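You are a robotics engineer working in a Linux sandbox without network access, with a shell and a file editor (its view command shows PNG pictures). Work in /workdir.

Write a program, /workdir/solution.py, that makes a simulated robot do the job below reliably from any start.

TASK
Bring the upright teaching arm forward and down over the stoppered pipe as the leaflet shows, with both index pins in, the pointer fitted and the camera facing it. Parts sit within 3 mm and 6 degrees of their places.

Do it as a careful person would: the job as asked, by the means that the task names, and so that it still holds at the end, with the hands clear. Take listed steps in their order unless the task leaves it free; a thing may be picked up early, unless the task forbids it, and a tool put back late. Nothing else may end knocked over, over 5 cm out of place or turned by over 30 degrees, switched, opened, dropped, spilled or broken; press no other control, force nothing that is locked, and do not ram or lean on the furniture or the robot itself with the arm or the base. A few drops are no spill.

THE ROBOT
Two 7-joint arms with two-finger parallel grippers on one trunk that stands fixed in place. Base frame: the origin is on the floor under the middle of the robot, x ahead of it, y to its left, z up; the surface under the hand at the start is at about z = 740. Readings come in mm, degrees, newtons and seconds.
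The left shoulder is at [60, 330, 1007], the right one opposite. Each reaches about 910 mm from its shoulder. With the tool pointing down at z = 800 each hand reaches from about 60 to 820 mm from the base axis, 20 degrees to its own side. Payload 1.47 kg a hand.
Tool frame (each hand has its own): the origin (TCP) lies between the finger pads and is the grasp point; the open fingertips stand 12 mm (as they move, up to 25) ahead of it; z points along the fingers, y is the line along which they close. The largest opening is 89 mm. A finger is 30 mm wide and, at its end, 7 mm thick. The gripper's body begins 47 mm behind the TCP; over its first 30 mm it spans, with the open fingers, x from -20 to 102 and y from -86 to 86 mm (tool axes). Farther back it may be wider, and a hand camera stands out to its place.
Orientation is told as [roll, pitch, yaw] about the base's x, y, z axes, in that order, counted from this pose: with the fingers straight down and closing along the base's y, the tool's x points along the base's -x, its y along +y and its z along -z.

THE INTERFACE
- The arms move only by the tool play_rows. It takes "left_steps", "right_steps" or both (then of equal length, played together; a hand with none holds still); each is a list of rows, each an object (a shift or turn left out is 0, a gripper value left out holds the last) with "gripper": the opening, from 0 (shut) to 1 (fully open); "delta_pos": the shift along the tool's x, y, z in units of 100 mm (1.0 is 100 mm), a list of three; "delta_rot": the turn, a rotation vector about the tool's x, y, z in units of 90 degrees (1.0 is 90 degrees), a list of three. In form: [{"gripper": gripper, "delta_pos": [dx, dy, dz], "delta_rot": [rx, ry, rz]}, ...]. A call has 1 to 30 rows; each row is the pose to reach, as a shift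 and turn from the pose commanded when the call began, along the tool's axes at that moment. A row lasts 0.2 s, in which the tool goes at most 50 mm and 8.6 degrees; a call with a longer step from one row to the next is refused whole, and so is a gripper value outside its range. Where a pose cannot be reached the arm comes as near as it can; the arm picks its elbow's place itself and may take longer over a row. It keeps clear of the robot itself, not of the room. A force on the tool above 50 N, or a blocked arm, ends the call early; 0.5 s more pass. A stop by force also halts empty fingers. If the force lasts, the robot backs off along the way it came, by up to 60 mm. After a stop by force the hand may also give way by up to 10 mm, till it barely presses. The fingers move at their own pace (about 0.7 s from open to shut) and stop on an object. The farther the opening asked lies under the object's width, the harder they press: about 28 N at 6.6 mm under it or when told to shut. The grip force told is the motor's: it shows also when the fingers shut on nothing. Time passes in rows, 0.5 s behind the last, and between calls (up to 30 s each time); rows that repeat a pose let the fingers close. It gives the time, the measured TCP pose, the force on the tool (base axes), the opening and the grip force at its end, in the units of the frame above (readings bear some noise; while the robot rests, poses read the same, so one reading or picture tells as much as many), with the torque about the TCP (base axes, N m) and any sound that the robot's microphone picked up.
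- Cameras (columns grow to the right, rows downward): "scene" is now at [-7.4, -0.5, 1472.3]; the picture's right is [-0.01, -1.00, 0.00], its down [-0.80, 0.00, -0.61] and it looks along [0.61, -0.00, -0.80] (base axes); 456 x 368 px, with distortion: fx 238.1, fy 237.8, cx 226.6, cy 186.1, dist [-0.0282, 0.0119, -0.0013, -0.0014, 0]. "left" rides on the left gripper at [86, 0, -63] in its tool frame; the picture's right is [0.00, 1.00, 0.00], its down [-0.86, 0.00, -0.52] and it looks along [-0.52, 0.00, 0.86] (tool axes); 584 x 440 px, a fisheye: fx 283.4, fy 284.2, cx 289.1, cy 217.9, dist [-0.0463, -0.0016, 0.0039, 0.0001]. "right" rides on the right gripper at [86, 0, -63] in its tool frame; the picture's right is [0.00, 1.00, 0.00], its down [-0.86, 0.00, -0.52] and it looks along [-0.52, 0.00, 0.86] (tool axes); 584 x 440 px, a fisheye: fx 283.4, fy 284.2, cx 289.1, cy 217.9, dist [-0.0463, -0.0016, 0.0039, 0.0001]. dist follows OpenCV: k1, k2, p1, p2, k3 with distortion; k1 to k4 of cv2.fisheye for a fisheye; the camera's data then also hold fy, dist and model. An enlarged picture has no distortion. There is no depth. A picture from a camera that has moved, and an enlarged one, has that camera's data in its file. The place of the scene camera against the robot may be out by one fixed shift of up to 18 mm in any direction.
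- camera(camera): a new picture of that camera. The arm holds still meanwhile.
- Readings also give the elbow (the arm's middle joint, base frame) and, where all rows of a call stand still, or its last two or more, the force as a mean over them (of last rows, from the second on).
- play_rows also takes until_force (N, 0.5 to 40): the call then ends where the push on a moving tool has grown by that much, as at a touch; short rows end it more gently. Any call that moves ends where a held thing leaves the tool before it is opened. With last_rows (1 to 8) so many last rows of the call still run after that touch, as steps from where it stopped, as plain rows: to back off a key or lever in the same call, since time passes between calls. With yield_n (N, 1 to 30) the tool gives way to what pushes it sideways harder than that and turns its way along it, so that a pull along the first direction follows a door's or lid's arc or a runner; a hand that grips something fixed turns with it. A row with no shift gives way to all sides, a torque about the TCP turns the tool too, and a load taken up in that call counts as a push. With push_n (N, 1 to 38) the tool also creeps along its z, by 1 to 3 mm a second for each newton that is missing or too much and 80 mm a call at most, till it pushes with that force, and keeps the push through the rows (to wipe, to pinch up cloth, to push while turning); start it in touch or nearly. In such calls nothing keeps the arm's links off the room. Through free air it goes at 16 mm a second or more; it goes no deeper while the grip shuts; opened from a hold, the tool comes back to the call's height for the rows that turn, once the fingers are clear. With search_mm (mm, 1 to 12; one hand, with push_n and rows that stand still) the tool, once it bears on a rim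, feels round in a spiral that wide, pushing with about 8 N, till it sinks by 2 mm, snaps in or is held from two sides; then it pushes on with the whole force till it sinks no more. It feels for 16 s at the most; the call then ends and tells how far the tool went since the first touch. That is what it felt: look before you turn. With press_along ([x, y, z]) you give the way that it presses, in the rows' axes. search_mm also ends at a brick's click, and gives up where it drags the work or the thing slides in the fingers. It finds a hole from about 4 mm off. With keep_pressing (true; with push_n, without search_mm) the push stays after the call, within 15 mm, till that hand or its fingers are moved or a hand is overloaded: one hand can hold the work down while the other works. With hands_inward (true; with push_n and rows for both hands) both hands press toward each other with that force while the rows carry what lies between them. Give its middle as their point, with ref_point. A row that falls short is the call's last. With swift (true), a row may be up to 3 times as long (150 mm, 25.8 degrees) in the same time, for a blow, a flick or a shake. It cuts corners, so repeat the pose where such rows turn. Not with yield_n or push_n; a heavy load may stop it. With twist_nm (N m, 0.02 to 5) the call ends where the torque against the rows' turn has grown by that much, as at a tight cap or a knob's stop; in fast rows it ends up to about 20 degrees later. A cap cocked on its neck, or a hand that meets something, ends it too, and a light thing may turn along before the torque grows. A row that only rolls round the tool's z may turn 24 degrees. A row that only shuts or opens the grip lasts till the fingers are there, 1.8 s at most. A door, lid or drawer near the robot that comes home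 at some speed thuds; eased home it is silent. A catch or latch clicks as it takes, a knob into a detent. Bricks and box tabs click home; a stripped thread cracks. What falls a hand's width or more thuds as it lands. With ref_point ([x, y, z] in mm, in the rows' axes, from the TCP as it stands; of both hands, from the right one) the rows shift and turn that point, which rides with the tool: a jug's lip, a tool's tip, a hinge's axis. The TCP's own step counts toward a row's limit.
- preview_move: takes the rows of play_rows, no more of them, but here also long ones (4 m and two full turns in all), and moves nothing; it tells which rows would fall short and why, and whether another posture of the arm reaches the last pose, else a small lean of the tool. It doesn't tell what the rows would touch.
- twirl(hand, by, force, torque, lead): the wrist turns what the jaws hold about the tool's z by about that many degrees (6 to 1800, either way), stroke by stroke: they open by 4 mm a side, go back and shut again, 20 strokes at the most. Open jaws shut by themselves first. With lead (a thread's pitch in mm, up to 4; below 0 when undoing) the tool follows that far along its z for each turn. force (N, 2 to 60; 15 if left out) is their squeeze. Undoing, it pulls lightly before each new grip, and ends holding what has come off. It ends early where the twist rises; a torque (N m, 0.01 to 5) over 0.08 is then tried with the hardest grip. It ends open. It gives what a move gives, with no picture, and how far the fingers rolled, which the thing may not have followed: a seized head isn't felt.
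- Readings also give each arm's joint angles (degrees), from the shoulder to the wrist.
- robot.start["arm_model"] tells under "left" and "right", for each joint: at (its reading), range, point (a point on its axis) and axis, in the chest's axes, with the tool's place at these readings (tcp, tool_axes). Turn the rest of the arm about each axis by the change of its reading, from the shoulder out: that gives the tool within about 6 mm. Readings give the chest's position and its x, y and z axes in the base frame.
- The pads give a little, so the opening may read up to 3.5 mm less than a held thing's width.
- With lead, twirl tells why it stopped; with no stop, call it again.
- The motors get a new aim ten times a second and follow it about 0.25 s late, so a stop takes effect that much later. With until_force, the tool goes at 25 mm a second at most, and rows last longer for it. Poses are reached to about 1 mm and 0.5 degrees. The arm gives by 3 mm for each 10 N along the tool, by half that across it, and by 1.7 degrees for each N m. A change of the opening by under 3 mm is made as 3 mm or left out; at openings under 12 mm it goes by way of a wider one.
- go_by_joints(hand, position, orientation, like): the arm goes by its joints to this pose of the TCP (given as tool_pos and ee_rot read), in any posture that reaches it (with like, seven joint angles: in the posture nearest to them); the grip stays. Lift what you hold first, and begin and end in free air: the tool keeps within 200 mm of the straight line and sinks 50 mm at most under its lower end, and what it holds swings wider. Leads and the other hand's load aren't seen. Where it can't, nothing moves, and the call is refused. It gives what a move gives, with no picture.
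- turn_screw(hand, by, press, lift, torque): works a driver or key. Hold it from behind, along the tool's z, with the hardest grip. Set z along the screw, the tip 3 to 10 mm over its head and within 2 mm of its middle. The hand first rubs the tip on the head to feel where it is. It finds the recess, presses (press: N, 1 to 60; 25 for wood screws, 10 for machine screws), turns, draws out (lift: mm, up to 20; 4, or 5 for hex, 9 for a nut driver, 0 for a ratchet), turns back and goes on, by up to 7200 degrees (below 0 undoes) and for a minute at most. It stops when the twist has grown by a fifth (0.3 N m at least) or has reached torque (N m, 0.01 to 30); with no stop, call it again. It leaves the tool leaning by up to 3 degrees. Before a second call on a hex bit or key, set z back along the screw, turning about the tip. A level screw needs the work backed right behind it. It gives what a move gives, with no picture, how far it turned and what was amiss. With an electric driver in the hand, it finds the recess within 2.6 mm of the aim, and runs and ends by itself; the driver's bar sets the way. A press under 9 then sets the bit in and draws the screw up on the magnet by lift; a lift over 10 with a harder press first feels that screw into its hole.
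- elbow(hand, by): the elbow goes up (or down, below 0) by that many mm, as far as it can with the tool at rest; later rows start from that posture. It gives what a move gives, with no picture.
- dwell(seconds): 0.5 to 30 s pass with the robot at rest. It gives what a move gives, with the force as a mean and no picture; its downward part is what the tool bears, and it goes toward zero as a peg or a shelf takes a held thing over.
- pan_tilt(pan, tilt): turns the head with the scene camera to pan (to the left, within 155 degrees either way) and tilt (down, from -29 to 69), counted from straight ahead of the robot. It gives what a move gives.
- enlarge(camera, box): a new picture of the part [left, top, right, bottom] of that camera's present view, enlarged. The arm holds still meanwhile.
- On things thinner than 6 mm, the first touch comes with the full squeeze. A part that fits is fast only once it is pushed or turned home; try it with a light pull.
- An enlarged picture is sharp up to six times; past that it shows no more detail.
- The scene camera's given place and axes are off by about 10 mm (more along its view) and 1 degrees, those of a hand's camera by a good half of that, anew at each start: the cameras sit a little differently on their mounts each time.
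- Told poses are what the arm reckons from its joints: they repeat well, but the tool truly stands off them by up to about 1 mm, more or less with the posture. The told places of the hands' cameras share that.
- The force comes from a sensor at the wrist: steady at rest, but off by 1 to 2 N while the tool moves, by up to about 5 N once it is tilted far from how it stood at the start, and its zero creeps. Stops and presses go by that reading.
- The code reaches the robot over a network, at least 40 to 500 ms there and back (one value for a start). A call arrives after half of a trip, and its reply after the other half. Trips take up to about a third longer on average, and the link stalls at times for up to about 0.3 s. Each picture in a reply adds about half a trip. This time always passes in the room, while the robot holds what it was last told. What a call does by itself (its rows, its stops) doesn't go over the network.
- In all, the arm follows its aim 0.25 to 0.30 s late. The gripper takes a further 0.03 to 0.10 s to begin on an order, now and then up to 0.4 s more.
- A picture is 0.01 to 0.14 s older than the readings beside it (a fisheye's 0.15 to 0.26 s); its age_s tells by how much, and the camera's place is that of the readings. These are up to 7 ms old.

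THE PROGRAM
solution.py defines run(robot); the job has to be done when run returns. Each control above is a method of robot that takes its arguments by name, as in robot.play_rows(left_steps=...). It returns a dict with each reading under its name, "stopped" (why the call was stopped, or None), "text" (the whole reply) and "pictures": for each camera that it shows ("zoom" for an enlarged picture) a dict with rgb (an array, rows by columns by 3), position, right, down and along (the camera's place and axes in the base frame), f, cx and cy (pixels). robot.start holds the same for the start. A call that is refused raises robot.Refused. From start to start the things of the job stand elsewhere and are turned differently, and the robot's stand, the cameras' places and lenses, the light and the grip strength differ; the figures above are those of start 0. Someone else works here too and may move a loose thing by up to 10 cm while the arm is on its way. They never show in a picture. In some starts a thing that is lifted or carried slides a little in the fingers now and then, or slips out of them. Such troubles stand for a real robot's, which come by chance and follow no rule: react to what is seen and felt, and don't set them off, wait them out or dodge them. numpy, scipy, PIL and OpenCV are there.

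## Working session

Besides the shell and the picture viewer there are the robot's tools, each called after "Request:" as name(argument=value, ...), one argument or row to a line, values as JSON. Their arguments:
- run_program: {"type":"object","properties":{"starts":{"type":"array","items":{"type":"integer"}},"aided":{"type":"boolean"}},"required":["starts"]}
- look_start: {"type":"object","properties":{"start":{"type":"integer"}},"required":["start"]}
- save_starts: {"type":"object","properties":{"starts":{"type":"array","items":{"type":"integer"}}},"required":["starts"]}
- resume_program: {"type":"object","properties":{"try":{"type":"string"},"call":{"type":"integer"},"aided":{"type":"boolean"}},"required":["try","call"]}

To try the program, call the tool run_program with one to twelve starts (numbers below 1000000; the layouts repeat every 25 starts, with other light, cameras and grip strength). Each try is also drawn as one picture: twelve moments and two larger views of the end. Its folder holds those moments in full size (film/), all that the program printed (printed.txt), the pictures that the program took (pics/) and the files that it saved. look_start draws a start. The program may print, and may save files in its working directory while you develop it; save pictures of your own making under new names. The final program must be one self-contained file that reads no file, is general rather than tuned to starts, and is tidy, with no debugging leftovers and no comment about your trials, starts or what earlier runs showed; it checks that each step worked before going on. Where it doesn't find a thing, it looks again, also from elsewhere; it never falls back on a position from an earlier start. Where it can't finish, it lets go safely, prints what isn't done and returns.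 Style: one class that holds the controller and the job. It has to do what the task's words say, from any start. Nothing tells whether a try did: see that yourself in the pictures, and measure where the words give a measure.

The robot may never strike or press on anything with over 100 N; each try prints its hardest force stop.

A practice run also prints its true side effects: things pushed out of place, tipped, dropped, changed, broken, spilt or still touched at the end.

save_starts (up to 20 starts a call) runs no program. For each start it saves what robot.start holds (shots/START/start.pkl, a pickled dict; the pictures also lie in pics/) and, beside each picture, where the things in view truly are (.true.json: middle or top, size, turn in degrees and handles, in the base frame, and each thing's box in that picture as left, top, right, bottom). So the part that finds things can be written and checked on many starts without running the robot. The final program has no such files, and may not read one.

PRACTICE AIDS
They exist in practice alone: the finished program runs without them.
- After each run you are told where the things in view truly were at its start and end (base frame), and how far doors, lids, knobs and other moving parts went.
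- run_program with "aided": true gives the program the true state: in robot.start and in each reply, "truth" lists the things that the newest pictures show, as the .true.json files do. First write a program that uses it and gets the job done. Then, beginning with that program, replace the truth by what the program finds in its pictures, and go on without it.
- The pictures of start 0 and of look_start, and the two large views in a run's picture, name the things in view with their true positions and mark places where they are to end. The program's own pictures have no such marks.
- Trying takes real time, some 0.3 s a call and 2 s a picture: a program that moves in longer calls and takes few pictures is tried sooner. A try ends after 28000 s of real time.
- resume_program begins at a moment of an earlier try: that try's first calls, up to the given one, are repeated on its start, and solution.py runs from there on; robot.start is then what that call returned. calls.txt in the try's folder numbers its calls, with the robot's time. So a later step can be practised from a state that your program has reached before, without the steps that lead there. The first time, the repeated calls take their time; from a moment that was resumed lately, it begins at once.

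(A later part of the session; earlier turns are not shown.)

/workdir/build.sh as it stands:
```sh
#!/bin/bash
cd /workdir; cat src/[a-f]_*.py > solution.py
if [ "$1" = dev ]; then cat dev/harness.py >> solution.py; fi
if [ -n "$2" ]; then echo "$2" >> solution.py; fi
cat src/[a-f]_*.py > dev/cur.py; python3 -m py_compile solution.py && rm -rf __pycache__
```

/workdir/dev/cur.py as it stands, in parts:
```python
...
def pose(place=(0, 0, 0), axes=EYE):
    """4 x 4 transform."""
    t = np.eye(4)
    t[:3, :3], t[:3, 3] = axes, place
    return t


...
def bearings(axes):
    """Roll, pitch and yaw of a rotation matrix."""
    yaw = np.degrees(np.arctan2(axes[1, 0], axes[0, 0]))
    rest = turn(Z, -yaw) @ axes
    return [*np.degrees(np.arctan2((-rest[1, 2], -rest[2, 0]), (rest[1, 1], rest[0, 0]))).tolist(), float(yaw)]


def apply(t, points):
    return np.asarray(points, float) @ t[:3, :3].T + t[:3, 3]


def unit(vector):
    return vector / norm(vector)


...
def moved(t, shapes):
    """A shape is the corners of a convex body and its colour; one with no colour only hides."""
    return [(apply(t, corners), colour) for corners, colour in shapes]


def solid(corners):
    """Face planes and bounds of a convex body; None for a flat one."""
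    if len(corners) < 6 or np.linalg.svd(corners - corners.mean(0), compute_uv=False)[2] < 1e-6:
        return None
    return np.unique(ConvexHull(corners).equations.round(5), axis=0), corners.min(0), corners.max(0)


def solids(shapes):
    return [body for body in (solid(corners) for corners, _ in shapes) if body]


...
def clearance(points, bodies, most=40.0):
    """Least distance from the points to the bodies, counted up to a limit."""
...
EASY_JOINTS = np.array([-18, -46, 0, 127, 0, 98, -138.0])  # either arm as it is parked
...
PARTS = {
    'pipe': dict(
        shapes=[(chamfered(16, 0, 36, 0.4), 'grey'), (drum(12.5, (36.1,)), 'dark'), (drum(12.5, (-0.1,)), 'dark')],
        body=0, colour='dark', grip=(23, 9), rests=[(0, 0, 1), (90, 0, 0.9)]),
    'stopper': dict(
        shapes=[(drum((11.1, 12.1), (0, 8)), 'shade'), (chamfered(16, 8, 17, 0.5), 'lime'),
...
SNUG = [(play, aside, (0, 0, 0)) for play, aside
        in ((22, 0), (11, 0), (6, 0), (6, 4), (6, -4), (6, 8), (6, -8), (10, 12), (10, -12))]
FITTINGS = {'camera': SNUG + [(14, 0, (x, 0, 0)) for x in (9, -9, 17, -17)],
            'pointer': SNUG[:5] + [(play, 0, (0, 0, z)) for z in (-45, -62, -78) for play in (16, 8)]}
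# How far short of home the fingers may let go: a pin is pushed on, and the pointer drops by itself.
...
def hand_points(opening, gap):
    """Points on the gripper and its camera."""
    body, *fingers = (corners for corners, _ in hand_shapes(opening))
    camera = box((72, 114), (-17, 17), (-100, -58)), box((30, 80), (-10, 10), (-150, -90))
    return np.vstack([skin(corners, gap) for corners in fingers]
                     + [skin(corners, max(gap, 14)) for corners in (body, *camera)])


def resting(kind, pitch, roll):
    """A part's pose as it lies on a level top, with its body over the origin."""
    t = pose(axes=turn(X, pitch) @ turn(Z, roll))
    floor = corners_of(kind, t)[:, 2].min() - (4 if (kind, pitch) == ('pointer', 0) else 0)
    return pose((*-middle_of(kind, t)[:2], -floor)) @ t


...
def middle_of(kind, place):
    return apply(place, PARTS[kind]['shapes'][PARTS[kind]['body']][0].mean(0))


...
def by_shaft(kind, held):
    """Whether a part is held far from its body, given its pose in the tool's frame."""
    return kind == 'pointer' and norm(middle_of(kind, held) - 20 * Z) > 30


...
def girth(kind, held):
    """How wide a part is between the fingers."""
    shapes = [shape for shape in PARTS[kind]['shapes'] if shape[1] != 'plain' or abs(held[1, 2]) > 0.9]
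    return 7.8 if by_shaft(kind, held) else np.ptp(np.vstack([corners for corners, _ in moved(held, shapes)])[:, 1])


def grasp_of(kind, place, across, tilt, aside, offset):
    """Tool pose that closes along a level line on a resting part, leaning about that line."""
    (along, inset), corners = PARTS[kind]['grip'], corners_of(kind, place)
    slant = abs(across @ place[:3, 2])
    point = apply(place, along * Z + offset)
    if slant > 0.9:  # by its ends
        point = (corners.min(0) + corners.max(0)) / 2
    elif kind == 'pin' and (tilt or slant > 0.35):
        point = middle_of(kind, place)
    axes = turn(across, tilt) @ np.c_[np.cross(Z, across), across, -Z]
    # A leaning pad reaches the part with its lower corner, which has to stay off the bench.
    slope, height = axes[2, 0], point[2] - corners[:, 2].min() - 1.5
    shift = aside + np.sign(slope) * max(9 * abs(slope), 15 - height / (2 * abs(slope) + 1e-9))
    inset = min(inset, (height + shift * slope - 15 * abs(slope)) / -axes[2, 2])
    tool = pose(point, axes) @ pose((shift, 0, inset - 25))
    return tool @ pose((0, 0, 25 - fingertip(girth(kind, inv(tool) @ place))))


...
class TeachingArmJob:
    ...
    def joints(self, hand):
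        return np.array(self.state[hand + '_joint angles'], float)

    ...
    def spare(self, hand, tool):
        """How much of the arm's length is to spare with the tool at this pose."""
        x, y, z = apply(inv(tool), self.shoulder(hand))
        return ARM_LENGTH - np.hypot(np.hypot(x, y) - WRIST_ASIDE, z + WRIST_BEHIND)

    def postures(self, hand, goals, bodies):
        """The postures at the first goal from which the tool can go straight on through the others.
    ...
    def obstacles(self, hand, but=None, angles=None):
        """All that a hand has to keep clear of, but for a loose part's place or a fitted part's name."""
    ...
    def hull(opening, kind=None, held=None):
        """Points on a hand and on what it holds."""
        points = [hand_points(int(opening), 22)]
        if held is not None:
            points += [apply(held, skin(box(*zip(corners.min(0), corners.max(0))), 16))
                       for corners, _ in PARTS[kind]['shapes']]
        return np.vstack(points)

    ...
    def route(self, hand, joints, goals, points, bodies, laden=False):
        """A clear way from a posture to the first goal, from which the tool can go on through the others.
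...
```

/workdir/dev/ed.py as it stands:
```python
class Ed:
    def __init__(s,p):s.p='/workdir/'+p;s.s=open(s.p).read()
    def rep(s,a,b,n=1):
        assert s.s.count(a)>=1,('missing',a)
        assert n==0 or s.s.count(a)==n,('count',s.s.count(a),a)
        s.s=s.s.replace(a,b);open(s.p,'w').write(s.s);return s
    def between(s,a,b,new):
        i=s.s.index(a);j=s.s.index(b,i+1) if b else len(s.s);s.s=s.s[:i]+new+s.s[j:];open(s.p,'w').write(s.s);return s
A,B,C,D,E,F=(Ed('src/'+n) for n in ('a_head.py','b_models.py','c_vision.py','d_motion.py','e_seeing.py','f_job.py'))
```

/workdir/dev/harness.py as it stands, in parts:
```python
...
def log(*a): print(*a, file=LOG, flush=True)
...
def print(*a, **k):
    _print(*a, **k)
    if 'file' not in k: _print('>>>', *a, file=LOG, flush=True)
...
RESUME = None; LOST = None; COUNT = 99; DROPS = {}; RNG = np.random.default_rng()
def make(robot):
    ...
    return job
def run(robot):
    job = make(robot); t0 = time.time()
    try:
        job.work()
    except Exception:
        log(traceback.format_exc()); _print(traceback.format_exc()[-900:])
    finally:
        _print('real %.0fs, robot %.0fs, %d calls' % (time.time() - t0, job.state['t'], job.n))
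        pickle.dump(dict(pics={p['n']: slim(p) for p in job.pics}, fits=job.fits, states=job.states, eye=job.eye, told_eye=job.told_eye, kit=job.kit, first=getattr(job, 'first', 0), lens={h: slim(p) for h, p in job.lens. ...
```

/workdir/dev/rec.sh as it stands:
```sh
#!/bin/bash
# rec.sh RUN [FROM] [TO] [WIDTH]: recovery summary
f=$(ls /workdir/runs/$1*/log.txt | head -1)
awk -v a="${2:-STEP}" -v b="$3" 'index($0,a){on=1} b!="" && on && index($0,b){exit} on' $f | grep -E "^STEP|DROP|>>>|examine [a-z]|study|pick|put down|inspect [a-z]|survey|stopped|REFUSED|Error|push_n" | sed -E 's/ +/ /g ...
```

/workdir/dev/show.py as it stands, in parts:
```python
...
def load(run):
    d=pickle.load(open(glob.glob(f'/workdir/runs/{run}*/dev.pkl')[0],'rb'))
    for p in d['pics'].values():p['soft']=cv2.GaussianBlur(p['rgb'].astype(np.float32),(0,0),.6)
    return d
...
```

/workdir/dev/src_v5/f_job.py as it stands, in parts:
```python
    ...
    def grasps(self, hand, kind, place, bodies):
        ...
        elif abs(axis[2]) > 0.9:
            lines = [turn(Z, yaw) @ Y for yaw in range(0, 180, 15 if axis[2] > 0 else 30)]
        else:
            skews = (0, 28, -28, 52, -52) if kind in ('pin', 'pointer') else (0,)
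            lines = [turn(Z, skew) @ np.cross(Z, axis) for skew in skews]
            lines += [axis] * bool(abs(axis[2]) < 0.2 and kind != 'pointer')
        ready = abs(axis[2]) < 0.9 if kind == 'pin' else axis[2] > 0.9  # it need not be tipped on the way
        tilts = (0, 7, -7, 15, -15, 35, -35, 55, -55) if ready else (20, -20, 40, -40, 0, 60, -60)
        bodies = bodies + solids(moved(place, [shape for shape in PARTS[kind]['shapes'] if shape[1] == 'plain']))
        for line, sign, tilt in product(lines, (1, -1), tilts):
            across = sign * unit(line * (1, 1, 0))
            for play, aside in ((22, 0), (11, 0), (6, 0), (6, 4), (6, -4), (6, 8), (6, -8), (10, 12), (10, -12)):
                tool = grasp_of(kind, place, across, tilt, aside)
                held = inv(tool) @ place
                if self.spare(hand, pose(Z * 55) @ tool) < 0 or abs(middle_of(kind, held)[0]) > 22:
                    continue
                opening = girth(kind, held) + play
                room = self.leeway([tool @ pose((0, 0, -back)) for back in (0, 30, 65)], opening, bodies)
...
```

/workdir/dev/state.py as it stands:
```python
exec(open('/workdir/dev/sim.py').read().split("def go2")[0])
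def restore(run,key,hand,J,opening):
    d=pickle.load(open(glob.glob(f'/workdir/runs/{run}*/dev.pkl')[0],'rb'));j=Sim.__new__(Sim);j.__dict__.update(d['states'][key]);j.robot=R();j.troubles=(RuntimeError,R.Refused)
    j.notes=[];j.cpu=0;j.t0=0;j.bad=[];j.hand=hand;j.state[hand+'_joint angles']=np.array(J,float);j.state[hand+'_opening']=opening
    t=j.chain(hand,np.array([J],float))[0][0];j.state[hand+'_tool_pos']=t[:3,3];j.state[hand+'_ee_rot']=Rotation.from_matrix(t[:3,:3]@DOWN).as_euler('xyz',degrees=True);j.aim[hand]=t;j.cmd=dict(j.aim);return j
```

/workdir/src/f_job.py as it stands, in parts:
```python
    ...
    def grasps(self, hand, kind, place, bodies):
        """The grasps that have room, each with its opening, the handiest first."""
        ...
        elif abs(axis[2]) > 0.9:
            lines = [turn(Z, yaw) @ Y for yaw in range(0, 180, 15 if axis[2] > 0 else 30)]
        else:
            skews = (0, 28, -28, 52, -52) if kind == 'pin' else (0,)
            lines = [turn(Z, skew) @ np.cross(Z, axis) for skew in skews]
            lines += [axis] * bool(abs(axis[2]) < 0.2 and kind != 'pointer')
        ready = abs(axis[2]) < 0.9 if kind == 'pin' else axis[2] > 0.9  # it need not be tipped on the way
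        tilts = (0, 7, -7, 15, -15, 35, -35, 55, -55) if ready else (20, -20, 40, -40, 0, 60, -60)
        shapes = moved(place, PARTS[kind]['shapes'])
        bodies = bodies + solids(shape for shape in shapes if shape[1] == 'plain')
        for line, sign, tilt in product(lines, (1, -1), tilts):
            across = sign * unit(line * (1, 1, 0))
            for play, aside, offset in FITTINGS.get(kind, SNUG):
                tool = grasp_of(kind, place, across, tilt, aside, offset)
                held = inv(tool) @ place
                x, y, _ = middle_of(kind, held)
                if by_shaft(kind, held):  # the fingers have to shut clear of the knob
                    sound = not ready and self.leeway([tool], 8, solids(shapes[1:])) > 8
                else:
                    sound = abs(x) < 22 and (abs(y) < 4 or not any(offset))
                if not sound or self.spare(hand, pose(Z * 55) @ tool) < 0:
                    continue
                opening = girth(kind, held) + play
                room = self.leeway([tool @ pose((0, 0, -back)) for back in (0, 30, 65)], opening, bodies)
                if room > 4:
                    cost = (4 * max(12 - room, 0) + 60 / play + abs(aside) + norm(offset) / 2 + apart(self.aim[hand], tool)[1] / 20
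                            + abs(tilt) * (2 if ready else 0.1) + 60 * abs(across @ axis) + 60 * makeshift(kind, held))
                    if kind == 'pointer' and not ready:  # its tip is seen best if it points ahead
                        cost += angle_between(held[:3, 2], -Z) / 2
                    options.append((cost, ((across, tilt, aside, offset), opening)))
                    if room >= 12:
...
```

```bash
cd /workdir && cat > /tmp/t.py <<'X'
exec(open('/workdir/dev/cur.py').read())
place=resting('pointer',86,0)
for tilt in (0,20,-20,40,-40,60,-60):
    row=[]
    for aside in (0,4,-4,8,-8,12,-12):
        held=inv(grasp_of('pointer',place,X,tilt,aside,(0,0,0)))@place
        x,_,z=apply(held,np.outer(np.arange(84.5,104),Z)).T
        row.append(int(((abs(x)<14)&(z<24.5)).sum()))
    print(tilt,row,held[:3,2].round(2))
X
python3 /tmp/t.py; grep -E "pick pointer|slipped" runs/033_start152/log.txt runs/031_start{27,55,79}/log.txt | sed -E 's/ +/ /g; s/array//; s/runs.//; s/.log.txt//' | cut -c1-130 | grep -A1 "pick pointer" | head -40
```

```text
0 [20, 20, 20, 16, 16, 12, 12] [-1.    0.   -0.07]
20 [19, 18, 16, 13, 12, 9, 9] [-0.91  0.   -0.41]
-20 [20, 18, 17, 13, 13, 8, 9] [-0.96  0.    0.28]
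40 [15, 12, 12, 7, 7, 1, 2] [-0.72  0.   -0.69]
-40 [15, 12, 12, 6, 7, 1, 2] [-0.81  0.    0.59]
60 [17, 8, 11, 0, 3, 0, 0] [-0.44  0.   -0.9 ]
-60 [16, 11, 9, 2, 2, 0, 0] [-0.56  0.    0.83]
033_start152: pick pointer ('right', (([0., 1., 0.]), 0, 0), np.float64(40.0)) 0.7s
033_start152:>>> Trying again: the pointer slipped out of the fingers.
033_start152: pick pointer ('right', (([-0.7, 0.7, 0. ]), 0, -12), np.float64(28.0)) 4.2s
033_start152: pick pointer ('right', (([-0.7, 0.8, 0. ]), 0, -12), np.float64(34.8859042004966)) 2.2s
033_start152:>>> Trying again: the pointer slipped out of the fingers.
033_start152: pick pointer ('right', (([-0.5, -0.9, 0. ]), 60, 8), np.float64(24.0)) 2.2s
033_start152: pick pointer ('right', (([ 0.5, 0.9, -0. ]), -20, 0), np.float64(23.898520649166798)) 1.6s
033_start152:>>> Trying again: the pointer slipped out of the fingers.
033_start152: pick pointer ('right', (([ 1. , 0.3, -0. ]), -40, -12), np.float64(28.000000000000004)) 1.4s
033_start152:>>> Trying again: the pointer slipped out of the fingers.
033_start152: pick pointer ('right', (([ 1. , 0.3, -0. ]), -20, 0), np.float64(29.000000000000004)) 1.3s
033_start152: pick pointer ('right', (([-0.3, 1. , 0. ]), 0, -8), np.float64(24.000000000000007)) 2.6s
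033_start152: pick pointer None 1.7s
033_start152: pick pointer None 2.0s
033_start152: pick pointer None 1.8s
033_start152: pick pointer None 2.1s
033_start152:>>> Trying again: the camera slipped out of the fingers.
--
031_start27: pick pointer ('right', (([0., 1., 0.]), 0, 0), np.float64(40.0)) 0.7s
031_start27:>>> Trying again: the pointer slipped out of the fingers.
031_start27: pick pointer ('right', (([ 0.5, -0.9, 0. ]), 40, -12), np.float64(28.000000000000007)) 1.8s
031_start27: pick pointer ('right', (([ 0.5, -0.9, 0. ]), 40, -12), np.float64(27.9677115735903)) 1.1s
031_start27: pick pointer ('right', (([-0.3, 1. , -0. ]), 0, 0), np.float64(39.965259213669285)) 0.7s
031_start27: pick pointer ('right', (([ 0.3, -1. , -0. ]), 0, 0), np.float64(39.99999933910627)) 0.5s
031_start27: pick pointer ('right', (([ 0.2, -1. , -0. ]), 0, 0), np.float64(39.784968441593975)) 0.5s
031_start55:>>> Trying again: the stopper slipped out of the fingers.
--
031_start55: pick pointer ('right', (([0., 1., 0.]), 0, 0), np.float64(40.0)) 1.7s
031_start55:>>> Trying again: the pointer slipped out of the fingers.
031_start55: pick pointer ('right', (([-1. , -0.3, 0. ]), -40, 0), np.float64(40.00000000000001)) 2.2s
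031_start55: pick pointer ('right', (([ 1., -0., 0.]), 60, -4), np.float64(23.918718857572504)) 1.1s
031_start55: pick pointer ('right', (([-0.9, -0.4, 0. ]), 60, -4), np.float64(23.999999421257243)) 2.8s
031_start55: pick pointer ('right', (([-1. , -0.3, 0. ]), -20, 0), np.float64(39.9856883701329)) 1.3s
031_start55: pick pointer ('right', (([ 1. , 0.3, -0. ]), 0, 0), np.float64(39.98695349098662)) 0.5s
031_start55:>>> Trying again: the camera slipped out of the fingers.
--
031_start79: pick pointer ('right', (([0., 1., 0.]), 0, 0), np.float64(40.0)) 1.3s
031_start79:>>> Trying again: the pointer slipped out of the fingers.
031_start79: pick pointer None 0.8s
031_start79: pick pointer None 0.3s
```

```bash
cd /workdir && python3 - <<'X'
exec(open('dev/ed.py').read())
B.rep("'pointer': SNUG[:5] + [","'pointer': SNUG + [")
B.rep("def grasp_of(kind, place,",'''def sound(kind, held):
    """Whether the pads would get a proper hold of a part."""
    body = PARTS[kind]['shapes'][PARTS[kind]['body']][0]
    if by_shaft(kind, held):  # they have to shut clear of the knob
        return clearance(hand_points(8, 6), [solid(apply(held, body))]) > 4
    x, y, _ = middle_of(kind, held)
    if kind not in ('pin', 'pointer') or abs(held[1, 2]) > 0.35:
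        return abs(x) < 22 and (abs(y) < 4 or abs(held[1, 2]) > 0.35)
    x, _, z = apply(held, np.outer(np.arange(body[:, 2].min() + 0.5, body[:, 2].max()), Z)).T
    return np.count_nonzero((abs(x) < 15) & (z < 24.5)) >= 8  # so many mm of the knob's length


def grasp_of(kind, place,''')
F.between("                x, y, _ = middle_of(kind, held)\n","                opening = girth(kind, held) + play","""                if ready and any(offset) or not sound(kind, held) or self.spare(hand, pose(Z * 55) @ tool) < 0:
                    continue
""")
F.rep("""        shapes = moved(place, PARTS[kind]['shapes'])
        bodies = bodies + solids(shape for shape in shapes if shape[1] == 'plain')
""","""        bodies = bodies + solids(moved(place, [shape for shape in PARTS[kind]['shapes'] if shape[1] == 'plain']))
""")
X
./build.sh dev; export OMP_NUM_THREADS=1; timeout 570 python3 dev/sim_drop.py 0 40 pointer "elbow pin" "shoulder pin" > /tmp/drop1.txt; grep -c . /tmp/drop1.txt; grep -E "FAIL|S[tek]* |\[\(" /tmp/drop1.txt | cut -c1-170
```

```text
120
pointer/1 p86/0 (38,-145) ax[0.7, -0.7] 2s pointer:none study pointer:none | FAIL the pointer lies out of reach 
pointer/6 p86/0 (-8,-127) ax[0.5, -0.9] 3s pointer:none study pointer:none | FAIL the pointer lies out of reach 
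pointer/8 p86/0 (-86,-196) ax[0.1, -1.0] 4s poin:r60St down poin:r60 | OK 
pointer/14 p86/0 (-92,-195) ax[0.2, 1.0] 4s poin:r-20S down poin:r60 | OK 
pointer/22 p86/0 (36,-166) ax[0.5, -0.8] 3s pointer:none study pointer:none | FAIL the pointer lies out of reach 
pointer/26 p86/0 (17,-215) ax[-0.3, -1.0] 2s pointer:none study pointer:none | FAIL the pointer lies out of reach 
pointer/27 p86/0 (31,-140) ax[-1.0, -0.0] 2s pointer:none study pointer:none | FAIL the pointer lies out of reach 
elbow pin/18 p90/0 (9,-114) ax[-0.5, -0.9] 10s elbow pin:none study elbow pin:none | FAIL the pin lies out of reach 
elbow pin/31 p90/0 (10,-120) ax[-1.0, -0.1] 10s elbow pin:none study elbow pin:none | FAIL the pin lies out of reach 
elbow pin/35 p90/0 (-2,-60) ax[0.3, 1.0] 11s elbow pin:none study elbow pin:none | FAIL the pin lies out of reach 
```

```bash
cd /workdir && grep -H "STEP install pointer\|STEP install camera" runs/034_*/log.txt | cut -c6-; python3 - <<'X'
exec(open('dev/ed.py').read())
H=Ed('dev/harness.py')
H.rep("def run(robot):\n    job = make(robot)","""def auto(robot, word):
    import glob, os
    global RESUME
    for f in sorted(glob.glob('/workdir/runs/*/log.txt')):
        run = f.split('/')[-2]; text = open(f).read()
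        if run[:3] in AUTO and 'STEP install %s call' % word in text:
            n = int(text.split('STEP install %s call ' % word)[1].split()[0])
            st = pickle.load(open(f.replace('log.txt', 'dev.pkl'), 'rb'))['states'][n]['state']
            if abs(st['t'] - robot.start['t']) < 3 and norm(np.subtract(st['right_tool_pos'], robot.start['right_tool_pos'])) < 1.5: RESUME = (run, n)
AUTO = None
def run(robot):
    if AUTO: auto(robot, AUTO[0]); log('resumed', RESUME); assert RESUME
    job = make(robot)""")
X
./build.sh dev "AUTO=('pointer','034'); COUNT=1; DROPS={'pointer':1}"
```

```text
034_start179/log.txt:STEP install pointer call 274
034_start180/log.txt:STEP install pointer call 268
034_start180/log.txt:STEP install camera call 316
034_start181/log.txt:STEP install pointer call 234
034_start181/log.txt:STEP install camera call 264
034_start182/log.txt:STEP install pointer call 225
034_start182/log.txt:STEP install camera call 256
034_start183/log.txt:STEP install pointer call 242
034_start183/log.txt:STEP install camera call 317
034_start184/log.txt:STEP install pointer call 303
034_start184/log.txt:STEP install camera call 384
```

Request:
resume_program(
  try="034_start179",
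  call=274,
  aided=true,
)

```text
start 179: the program ran to its end; ended at 795 s after 208 calls; force stops 0; side effects: none; picture: runs/036_start179/film.png
truly, at the start (base frame, mm): index pin middle [470.0, 94.0, 748.0], turned -104.0 degrees; index pin middle [498.0, 149.0, 748.0], turned -75.0 degrees; practice pipe middle [743.0, 239.0, 758.0], turned 9.0 degrees; pipe stopper middle [521.0, 260.0, 748.0], turned -2.0 degrees; mast camera middle [678.0, -209.0, 752.0], turned -3.0 degrees; teach pointer middle [530.0, -140.0, 797.0], turned -115.0 degrees; teaching wrist middle [627.0, 160.0, 1039.0], turned to -0.0 degrees (shut -10.0, open 95.0); teaching forearm middle [657.0, 160.0, 973.0], turned to -0.0 degrees (shut -10.0, open 95.0); teaching upper arm middle [628.0, 160.0, 896.0], turned to -0.0 degrees (shut -10.0, open 55.0); tool holder middle [560.0, -154.0, 754.0], turned -115.0 degrees
truly, at the end (base frame, mm): index pin middle [634.0, 60.0, 894.0], turned -90.0 degrees; index pin middle [601.0, 140.0, 845.0], turned -90.0 degrees; practice pipe middle [623.0, -4.0, 770.0], turned 12.0 degrees; pipe stopper middle [622.0, -4.0, 788.0], turned 90.0 degrees; mast camera middle [678.0, -209.0, 752.0], turned -3.0 degrees; teach pointer middle [623.0, -6.0, 851.0], turned -104.0 degrees; tool holder middle [560.0, -154.0, 754.0], turned -115.0 degrees; red hose plug middle [594.0, -485.0, 747.0], turned 90.0 degrees; green hose plug middle [510.0, -485.0, 747.0], turned 90.0 degrees; blue hose plug middle [552.0, -509.0, 747.0], turned 90.0 degrees; yellow hose plug middle [468.0, -509.0, 747.0], turned 90.0 degrees; teaching wrist middle [627.0, -6.0, 863.0], turned to 68.9 degrees (shut -10.0, open 95.0); teaching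 forearm middle [657.0, 50.0, 891.0], turned to 70.1 degrees (shut -10.0, open 95.0); arm leaflet middle [857.0, -43.0, 873.0], turned -86.0 degrees; teaching upper arm middle [628.0, 111.0, 878.0], turned to 40.7 degrees (shut -10.0, open 55.0)
truly, parts that move: teaching wrist turns from -10 (shut) to 95 (open) degrees: -0 at the start, -0 to 70.1 on the way, 68.9 at the end; teaching forearm turns from -10 (shut) to 95 (open) degrees: -0 at the start, -0 to 70.1 on the way, 70.1 at the end; teaching upper arm turns from -10 (shut) to 55 (open) degrees: -0 at the start, -0 to 40.7 on the way, 40.7 at the end
Trying again: the pointer slipped out of the fingers.
Traceback (most recent call last):
  File "solution.py", line 1944, in run
    job.work()
    ~~~~~~~~^^
  File "solution.py", line 1801, in work
    self.persist(*steps[0][1:])
    ~~~~~~~~~~~~^^^^^^^^^^^^^^^
  File "solution.py", line 1913, in persist
    try: return super().persist(step, *a)
                ~~~~~~~~~~~~~~~^^^^^^^^^^
  File "solution.py", line 1781, in persist
    return step(*arguments)
  File "solution.py", line 1676, in install
    self.feed(name, self.bring(name))
                    ~~~~~~~~~~^^^^^^
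  File "solution.py", line 1526, in bring
    self.fetch(name)
    ~~~~~~~~~~^^^^^^
  File "solution.py", line 1377, in fetch
    studied = self.study(kind, place)
  File "solution.py", line 1875, in study
    if self.studies > 5: raise SystemError('too many studies')
                         ^^^^^^^^^^^^^^^^^^^^^^^^^^^^^^^^^^^^^
SystemError: too many studies

real 170s, robot 794s, 482 calls
```

Request:
resume_program(
  try="034_start179",
  call=274,
  aided=true,
)

```text
start 179: the program ran to its end; ended at 623 s after 90 calls; force stops 0; side effects: none; picture: runs/037_start179/film.png
truly, at the start (base frame, mm): index pin middle [470.0, 94.0, 748.0], turned -104.0 degrees; index pin middle [498.0, 149.0, 748.0], turned -75.0 degrees; practice pipe middle [743.0, 239.0, 758.0], turned 9.0 degrees; pipe stopper middle [521.0, 260.0, 748.0], turned -2.0 degrees; mast camera middle [678.0, -209.0, 752.0], turned -3.0 degrees; teach pointer middle [530.0, -140.0, 797.0], turned -115.0 degrees; teaching wrist middle [627.0, 160.0, 1039.0], turned to -0.0 degrees (shut -10.0, open 95.0); teaching forearm middle [657.0, 160.0, 973.0], turned to -0.0 degrees (shut -10.0, open 95.0); teaching upper arm middle [628.0, 160.0, 896.0], turned to -0.0 degrees (shut -10.0, open 55.0); tool holder middle [560.0, -154.0, 754.0], turned -115.0 degrees
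truly, at the end (base frame, mm): index pin middle [634.0, 60.0, 895.0], turned -90.0 degrees; index pin middle [601.0, 140.0, 845.0], turned -90.0 degrees; practice pipe middle [623.0, -4.0, 770.0], turned 12.0 degrees; pipe stopper middle [622.0, -4.0, 788.0], turned 90.0 degrees; mast camera middle [676.0, -221.0, 752.0], turned 22.0 degrees; teach pointer middle [623.0, -5.0, 853.0], turned -23.0 degrees; yellow hose plug middle [468.0, -509.0, 747.0], turned 90.0 degrees
truly, parts that move: teaching wrist turns from -10 (shut) to 95 (open) degrees: -0 at the start, -0 to 70.1 on the way, 69.9 at the end; teaching forearm turns from -10 (shut) to 95 (open) degrees: -0 at the start, -0 to 69.5 on the way, 69.5 at the end; teaching upper arm turns from -10 (shut) to 55 (open) degrees: -0 at the start, -0 to 40.6 on the way, 40.6 at the end
Trying again: the pointer slipped out of the fingers.
The teaching arm is set up.
real 86s, robot 622s, 364 calls
```

Request:
resume_program(
  try="034_start182",
  call=225,
  aided=true,
)

```text
start 182: the program ran to its end; ended at 721 s after 160 calls; force stops 0; side effects: none; picture: runs/038_start182/film.png
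truly, at the start (base frame, mm): index pin middle [528.0, 136.0, 748.0], turned -59.0 degrees; index pin middle [483.0, -80.0, 748.0], turned -83.0 degrees; practice pipe middle [440.0, 121.0, 758.0], turned 102.0 degrees; pipe stopper middle [475.0, -27.0, 748.0], turned 42.0 degrees; mast camera middle [465.0, -205.0, 752.0], turned -68.0 degrees; teach pointer middle [543.0, -249.0, 797.0], turned -94.0 degrees; teaching wrist middle [627.0, 60.0, 1039.0], turned to -0.0 degrees (shut -10.0, open 95.0); tool holder middle [576.0, -252.0, 754.0], turned -94.0 degrees; teaching forearm middle [657.0, 60.0, 973.0], turned to -0.0 degrees (shut -10.0, open 95.0); teaching upper arm middle [628.0, 60.0, 896.0], turned to -0.0 degrees (shut -10.0, open 55.0)
truly, at the end (base frame, mm): index pin middle [600.0, 40.0, 844.0], turned -90.0 degrees; index pin middle [634.0, -39.0, 896.0], turned -91.0 degrees; practice pipe middle [623.0, -105.0, 770.0], turned 71.0 degrees; pipe stopper middle [623.0, -105.0, 788.0], turned 12.0 degrees; mast camera middle [465.0, -205.0, 752.0], turned -68.0 degrees; teach pointer middle [699.0, -139.0, 754.0], turned 16.0 degrees
truly, parts that move: teaching wrist turns from -10 (shut) to 95 (open) degrees: -0 at the start, -0 to 70 on the way, 70 at the end; teaching forearm turns from -10 (shut) to 95 (open) degrees: -0 at the start, -0 to 70.4 on the way, 69.8 at the end; teaching upper arm turns from -10 (shut) to 55 (open) degrees: -0 at the start, -0 to 39.6 on the way, 39.5 at the end
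Trying again: the pointer slipped out of the fingers.
Trying again: the pointer lies out of reach.
Trying again: the pointer lies out of reach.
Trying again: the pointer lies out of reach.
Trying again: the pointer lies out of reach.
STEP FAILED ('pointer',) the pointer lies out of reach
The teaching arm is set up.
real 124s, robot 721s, 385 calls
```

Request:
resume_program(
  try="034_start182",
  call=225,
  aided=true,
)

```text
start 182: the program ran to its end; ended at 1025 s after 332 calls; force stops 0; side effects: none; picture: runs/039_start182/film.png
truly, at the start (base frame, mm): index pin middle [528.0, 136.0, 748.0], turned -59.0 degrees; index pin middle [483.0, -80.0, 748.0], turned -83.0 degrees; practice pipe middle [440.0, 121.0, 758.0], turned 102.0 degrees; pipe stopper middle [475.0, -27.0, 748.0], turned 42.0 degrees; mast camera middle [465.0, -205.0, 752.0], turned -68.0 degrees; teach pointer middle [543.0, -249.0, 797.0], turned -94.0 degrees; teaching wrist middle [627.0, 60.0, 1039.0], turned to -0.0 degrees (shut -10.0, open 95.0); tool holder middle [576.0, -252.0, 754.0], turned -94.0 degrees; teaching forearm middle [657.0, 60.0, 973.0], turned to -0.0 degrees (shut -10.0, open 95.0); teaching upper arm middle [628.0, 60.0, 896.0], turned to -0.0 degrees (shut -10.0, open 55.0)
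truly, at the end (base frame, mm): index pin middle [600.0, 40.0, 845.0], turned -92.0 degrees; index pin middle [634.0, -42.0, 892.0], turned -90.0 degrees; practice pipe middle [623.0, -105.0, 770.0], turned 71.0 degrees; pipe stopper middle [623.0, -105.0, 788.0], turned 12.0 degrees; mast camera middle [465.0, -205.0, 752.0], turned -68.0 degrees; teach pointer middle [623.0, -77.0, 905.0], turned -128.0 degrees
truly, parts that move: teaching wrist turns from -10 (shut) to 95 (open) degrees: -0 at the start, -0 to 70 on the way, 36.5 at the end; teaching forearm turns from -10 (shut) to 95 (open) degrees: -0 at the start, -0 to 72 on the way, 72 at the end; teaching upper arm turns from -10 (shut) to 55 (open) degrees: -0 at the start, -0 to 42.2 on the way, 42.2 at the end
Trying again: the pointer slipped out of the fingers.
Trying again: the pointer lies out of reach.
Traceback (most recent call last):
  File "solution.py", line 1944, in run
    job.work()
    ~~~~~~~~^^
  File "solution.py", line 1801, in work
    self.persist(*steps[0][1:])
    ~~~~~~~~~~~~^^^^^^^^^^^^^^^
  File "solution.py", line 1913, in persist
    try: return super().persist(step, *a)
                ~~~~~~~~~~~~~~~^^^^^^^^^^
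  File "solution.py", line 1781, in persist
    return step(*arguments)
  File "solution.py", line 1676, in install
    self.feed(name, self.bring(name))
                    ~~~~~~~~~~^^^^^^
  File "solution.py", line 1526, in bring
    self.fetch(name)
    ~~~~~~~~~~^^^^^^
  File "solution.py", line 1368, in fetch
    studied = self.study(kind, place)
  File "solution.py", line 1875, in study
    if self.studies > 5: raise SystemError('too many studies')
                         ^^^^^^^^^^^^^^^^^^^^^^^^^^^^^^^^^^^^^
SystemError: too many studies

real 281s, robot 1025s, 557 calls
```

```bash
cd /workdir && for r in 036 037 038 039; do echo "== $r"; dev/rec.sh ${r}_start "DROP" "" 210 | head -14; done
```

```text
== 036
 DROP pointer from [626.7 -43.6 907.8] pace 37
>>> Trying again: the pointer slipped out of the fingers.
 survey [289] cam0.61[704 -207 751]/90 TRUE [[623 -6 851] -104 0]
 survey [293] cam0.68[703 -209 751]/90 TRUE [[623 -6 851] -104 0]
 survey [298] cam0.68[703 -209 751]/90 TRUE [[623 -6 851] -104 0]
 survey [301] cam0.68[703 -209 751]/90 TRUE [[623 -6 851] -104 0]
 survey [304] cam0.68[703 -209 751]/90 TRUE [[623 -6 851] -104 0]
 survey [308] cam0.68[703 -209 751]/90 TRUE [[623 -6 851] -104 0]
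 survey [312] cam0.68[703 -209 751]/90 poi0.57[675 145 762]/86 TRUE [[623 -6 851] -104 0]
 pick pointer None 0.7s
 study pointer [675.5 144.9 761.8]
 survey [321 326 333] cam0.68[703 -209 751]/90 poi0.45[625 -328 750]/86 TRUE [[623 -6 851] -104 0]
 examine pointer share 0.04 pics [322 327 334] [713 127 759.7] tilt 87 [-0.9 0.4] TRUE [[623 -6 851] -104 0]
 pick pointer 'right' [-0.7 0.7 0 ] 0 0 0 0 0 40 0.5s
== 037
 DROP pointer from [564.4 -127.2 830.2] pace 18
>>> Trying again: the pointer slipped out of the fingers.
 survey [288] cam0.61[704 -207 751]/90 poi0.49[628 -204 750]/86 TRUE [[643 -165 747] -84 86]
 pick pointer 'right' [-0.5 -0.9 0 ] -20 0 0 0 0 40 0.7s
 examine pointer share 0.80 pics [292] [642.7 -165.1 747 ] tilt 86 [-0.3 -0.9] TRUE [[643 -165 747] -84 86]
 pick pointer 'right' [-0.9 0.3 0 ] -20 0 0 0 -78 23.8 1.2s
 examine pointer share 0.68 pics [295] [642.2 -164.5 746.6] tilt 86 [-0.3 -0.9] TRUE [[643 -165 747] -84 86]
 #308 t526 pl r 14 {uf2.5} [424 78.5 769.4] [0 -21 90] F [0.3 -0.2 0.3] op 8 TOUCH12
 put down pointer [423.1 -0.1 749.8] tilt 86
 pick pointer 'right' [1 0 0] 60 0 0 0 0 39.99958086452787 0.4s
 examine pointer share 0.51 pics [316] [430.6 41.1 746.9] tilt 86 [0 -1] TRUE [[427 41 747] -161 86]
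 study pointer [423.1 -0.1 749.8]
 survey [323 327 332] cam0.61[704 -207 751]/90 poi0.67[427 -1 750]/86 TRUE [[427 41 747] -161 86]
 examine pointer share 0.72 pics [324 328 333] [426.2 41.1 746.6] tilt 86 [0 -1] TRUE [[427 41 747] -161 86]
== 038
 DROP pointer from [584.2 -222.2 845.6] pace 37
>>> Trying again: the pointer slipped out of the fingers.
 survey [240] cam0.57[475 -226 751]/90 TRUE [[699 -139 754] 16 77]
 survey [245] cam0.57[475 -226 751]/90 poi0.58[687 -99 762]/86 TRUE [[699 -139 754] 16 77]
 pick pointer None 1.3s
 study pointer [686.8 -98.9 761.7]
 survey [254 258 265] poi0.58[687 -100 762]/86 cam0.58[477 -227 751]/90 TRUE [[699 -139 754] 16 77]
 examine pointer share 0.91 pics [255 259 266] [698.7 -139.3 755.2] tilt 78 [-0.3 0.9] TRUE [[699 -139 754] 16 77]
 pick pointer None 1.2s
>>> Trying again: the pointer lies out of reach.
 survey [274] cam0.58[477 -227 751]/90 poi0.69[696 -106 750]/86 TRUE [[699 -139 754] 16 77]
 pick pointer None 1.2s
 study pointer [696.1 -105.5 749.7]
 survey [284 290 297] cam0.58[477 -227 751]/90 poi0.55[687 -99 762]/86 TRUE [[699 -139 754] 16 77]
== 039
 DROP pointer from [624.5 -130.2 906.9] pace 23
>>> Trying again: the pointer slipped out of the fingers.
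 survey [241] cam0.59[475 -226 751]/90 TRUE [[623 -85 910] -123 24]
 survey [245] cam0.59[475 -226 751]/90 TRUE [[623 -85 910] -123 24]
 survey [251] cam0.59[475 -226 751]/90 TRUE [[623 -77 905] -129 34]
 survey [254] cam0.59[475 -226 751]/90 TRUE [[623 -77 905] -128 35]
 survey [258] cam0.59[475 -226 751]/90 TRUE [[623 -77 905] -128 35]
 survey [262] cam0.59[475 -226 751]/90 TRUE [[623 -77 905] -128 35]
 survey [266] cam0.59[475 -226 751]/90 TRUE [[623 -77 905] -128 35]
 survey [270] cam0.59[475 -226 751]/90 TRUE [[623 -77 905] -128 35]
 survey [273] cam0.59[475 -226 751]/90 poi0.48[656 -110 762]/86 TRUE [[623 -77 905] -128 35]
 pick pointer None 1.2s
 study pointer [655.6 -109.9 761.7]
 survey [281 289 295] cam0.59[475 -227 751]/90 TRUE [[623 -77 905] -128 35]
```

```bash
cd /workdir && python3 dev/show.py s.8 c4 038_start182 p258 p259 039_start182 p241 p245 && cat > dev/why_pick.py <<'X'
exec(open('/workdir/dev/state.py').read())
def why(run,kind,name,fit=None,hand='right'):
    d=pickle.load(open(glob.glob(f'/workdir/runs/{run}*/dev.pkl')[0],'rb'))
    j=restore(run,min(d['states']),hand,EASY_JOINTS,88.8);j.state['left_joint angles']=EASY_JOINTS
    F=max((F for F in d['fits'] if F['who']=='examine' and F['things'][0][0]==kind and F['pics']==fit),key=lambda F:F['out'][3][0]);place=F['out'][2][0]
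    j.loose=[o for o in j.loose if o[1]!=kind]+[(1,kind,place)]
    np.set_printoptions(precision=1);print('leaflet',(j.kit@j.leaflet_place)[:3,3],bearings(j.leaflet_place[:3,:3]),'middle',middle_of(kind,place),'end',place[:3,3])
    b=j.obstacles(hand,place);G=j.grasps(hand,kind,place,b);print(len(G),'grasps')
    for g,op in G[:12]:
        tool=grasp_of(kind,place,*g);goals=[tool@pose((0,0,-65)),tool,pose(Z*55)@tool]
        print(g,round(op),'postures',len(j.postures(hand,goals,j.obstacles(hand))),'route',bool(j.route(hand,j.joints(hand),goals,j.hull(op),j.obstacles(hand))))
    across=unit(np.cross(Z,place[:3,2]))
    for sg,tilt,off in product((1,-1),(0,20,-20,40,-40),(0,-45,-78) if kind=='pointer' else (0,)):
        tool=grasp_of(kind,place,across*sg,tilt,0,(0,0,off));held=inv(tool)@place
        P=hand_points(int(girth(kind,held)+8),6);pads=P[P[:,2]>5];rest=P[P[:,2]<=5];T=[tool@pose((0,0,-k)) for k in (0,30,65)]
        r=[(round(float(clearance(np.array([apply(t,pads) for t in T]),[x],16))),round(float(clearance(np.array([apply(t,rest) for t in T]),[x],16))),((x[1]+x[2])/2).round().astype(int).tolist()) for x in b]
        print(sg,tilt,off,'spare',round(j.spare(hand,pose(Z*55)@tool)),sound(kind,held),[x for x in r if x[0]<=1 or x[1]<=4][:3])
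    return j,place
X
cat dev/why_pick.py > /tmp/t.py; echo "why('038_start182','pointer','pointer',[255,259,266])" >> /tmp/t.py; python3 /tmp/t.py | cut -c1-170
```

```text
leaflet [732.2 -98.4 739.7] [-0.0, -0.0, -11.0] middle [ 686.  -100.8  764.1] end [ 714.6 -188.   744. ]
0 grasps
1 0 0 spare 46 True [(16, 0, [655, -55, 891]), (16, 0, [639, -105, 873]), (16, 0, [623, -105, 864])]
1 0 -45 spare 48 True [(0, 15, [623, -30, 746]), (0, 0, [668, -155, 761]), (0, 0, [812, -114, 875])]
1 0 -78 spare 46 True [(0, 12, [623, -30, 746]), (0, 0, [812, -114, 875])]
1 20 0 spare 39 True [(0, 16, [623, -30, 746]), (16, 0, [639, -10, 906]), (16, 0, [655, -55, 891])]
1 20 -45 spare 46 True [(0, 11, [623, -30, 746]), (0, 0, [668, -155, 761]), (16, 0, [655, -55, 891])]
1 20 -78 spare 48 True [(1, 11, [623, -30, 746]), (0, 0, [812, -114, 875])]
1 -20 0 spare 45 True [(0, 16, [623, -30, 746]), (16, 2, [655, -55, 891]), (16, 0, [812, -114, 875])]
1 -20 -45 spare 40 True [(0, 11, [623, -30, 746]), (0, 0, [668, -155, 761]), (1, 0, [812, -114, 875])]
1 -20 -78 spare 35 True [(0, 11, [623, -30, 746]), (0, 0, [812, -114, 875])]
1 40 0 spare 24 True [(0, 16, [623, -30, 746]), (16, 0, [623, 23, 866]), (16, 0, [610, -10, 906])]
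1 40 -45 spare 35 True [(0, 7, [623, -30, 746]), (0, 0, [668, -155, 761]), (16, 0, [623, 23, 866])]
1 40 -78 spare 42 True [(0, 7, [623, -30, 746]), (7, 4, [668, -155, 761]), (16, 4, [623, 23, 866])]
1 -40 0 spare 35 True [(0, 16, [623, -30, 746]), (16, 0, [812, -114, 875])]
1 -40 -45 spare 24 True [(0, 7, [623, -30, 746]), (0, 1, [668, -155, 761]), (3, 0, [812, -114, 875])]
1 -40 -78 spare 15 True [(1, 11, [623, -30, 746]), (0, 0, [812, -114, 875])]
-1 0 0 spare 46 True [(16, 0, [623, 23, 866]), (16, 0, [639, -10, 906]), (16, 0, [655, -55, 891])]
-1 0 -45 spare 48 True [(0, 15, [623, -30, 746]), (0, 0, [668, -155, 761]), (16, 4, [639, -10, 906])]
-1 0 -78 spare 46 True [(0, 12, [623, -30, 746]), (16, 0, [655, -55, 891]), (0, 0, [812, -114, 875])]
-1 20 0 spare 45 True [(0, 16, [623, -30, 746]), (16, 0, [639, -10, 906]), (16, 0, [655, -55, 891])]
-1 20 -45 spare 40 True [(0, 11, [623, -30, 746]), (0, 0, [668, -155, 761]), (16, 0, [655, -55, 891])]
-1 20 -78 spare 35 True [(0, 11, [623, -30, 746]), (16, 2, [655, -55, 891]), (0, 0, [812, -114, 875])]
-1 -20 0 spare 39 True [(0, 16, [623, -30, 746]), (16, 2, [640, 60, 822]), (16, 3, [662, 60, 822])]
-1 -20 -45 spare 46 True [(0, 11, [623, -30, 746]), (0, 0, [668, -155, 761]), (16, 0, [623, 23, 866])]
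-1 -20 -78 spare 48 True [(1, 11, [623, -30, 746]), (16, 0, [639, -10, 906]), (16, 0, [655, -55, 891])]
-1 40 0 spare 35 True [(0, 16, [623, -30, 746]), (16, 0, [655, -55, 891]), (16, 0, [812, -114, 875])]
-1 40 -45 spare 24 True [(0, 7, [623, -30, 746]), (0, 1, [668, -155, 761]), (3, 0, [812, -114, 875])]
-1 40 -78 spare 15 True [(1, 11, [623, -30, 746]), (0, 0, [812, -114, 875])]
-1 -40 0 spare 24 True [(0, 0, [623, -30, 746]), (16, 0, [623, 60, 754]), (16, 0, [623, 60, 766])]
-1 -40 -45 spare 35 True [(0, 0, [623, -30, 746]), (0, 0, [668, -155, 761]), (16, 0, [640, 60, 822])]
-1 -40 -78 spare 42 True [(0, 0, [623, -30, 746]), (7, 4, [668, -155, 761]), (16, 0, [623, 23, 866])]
```

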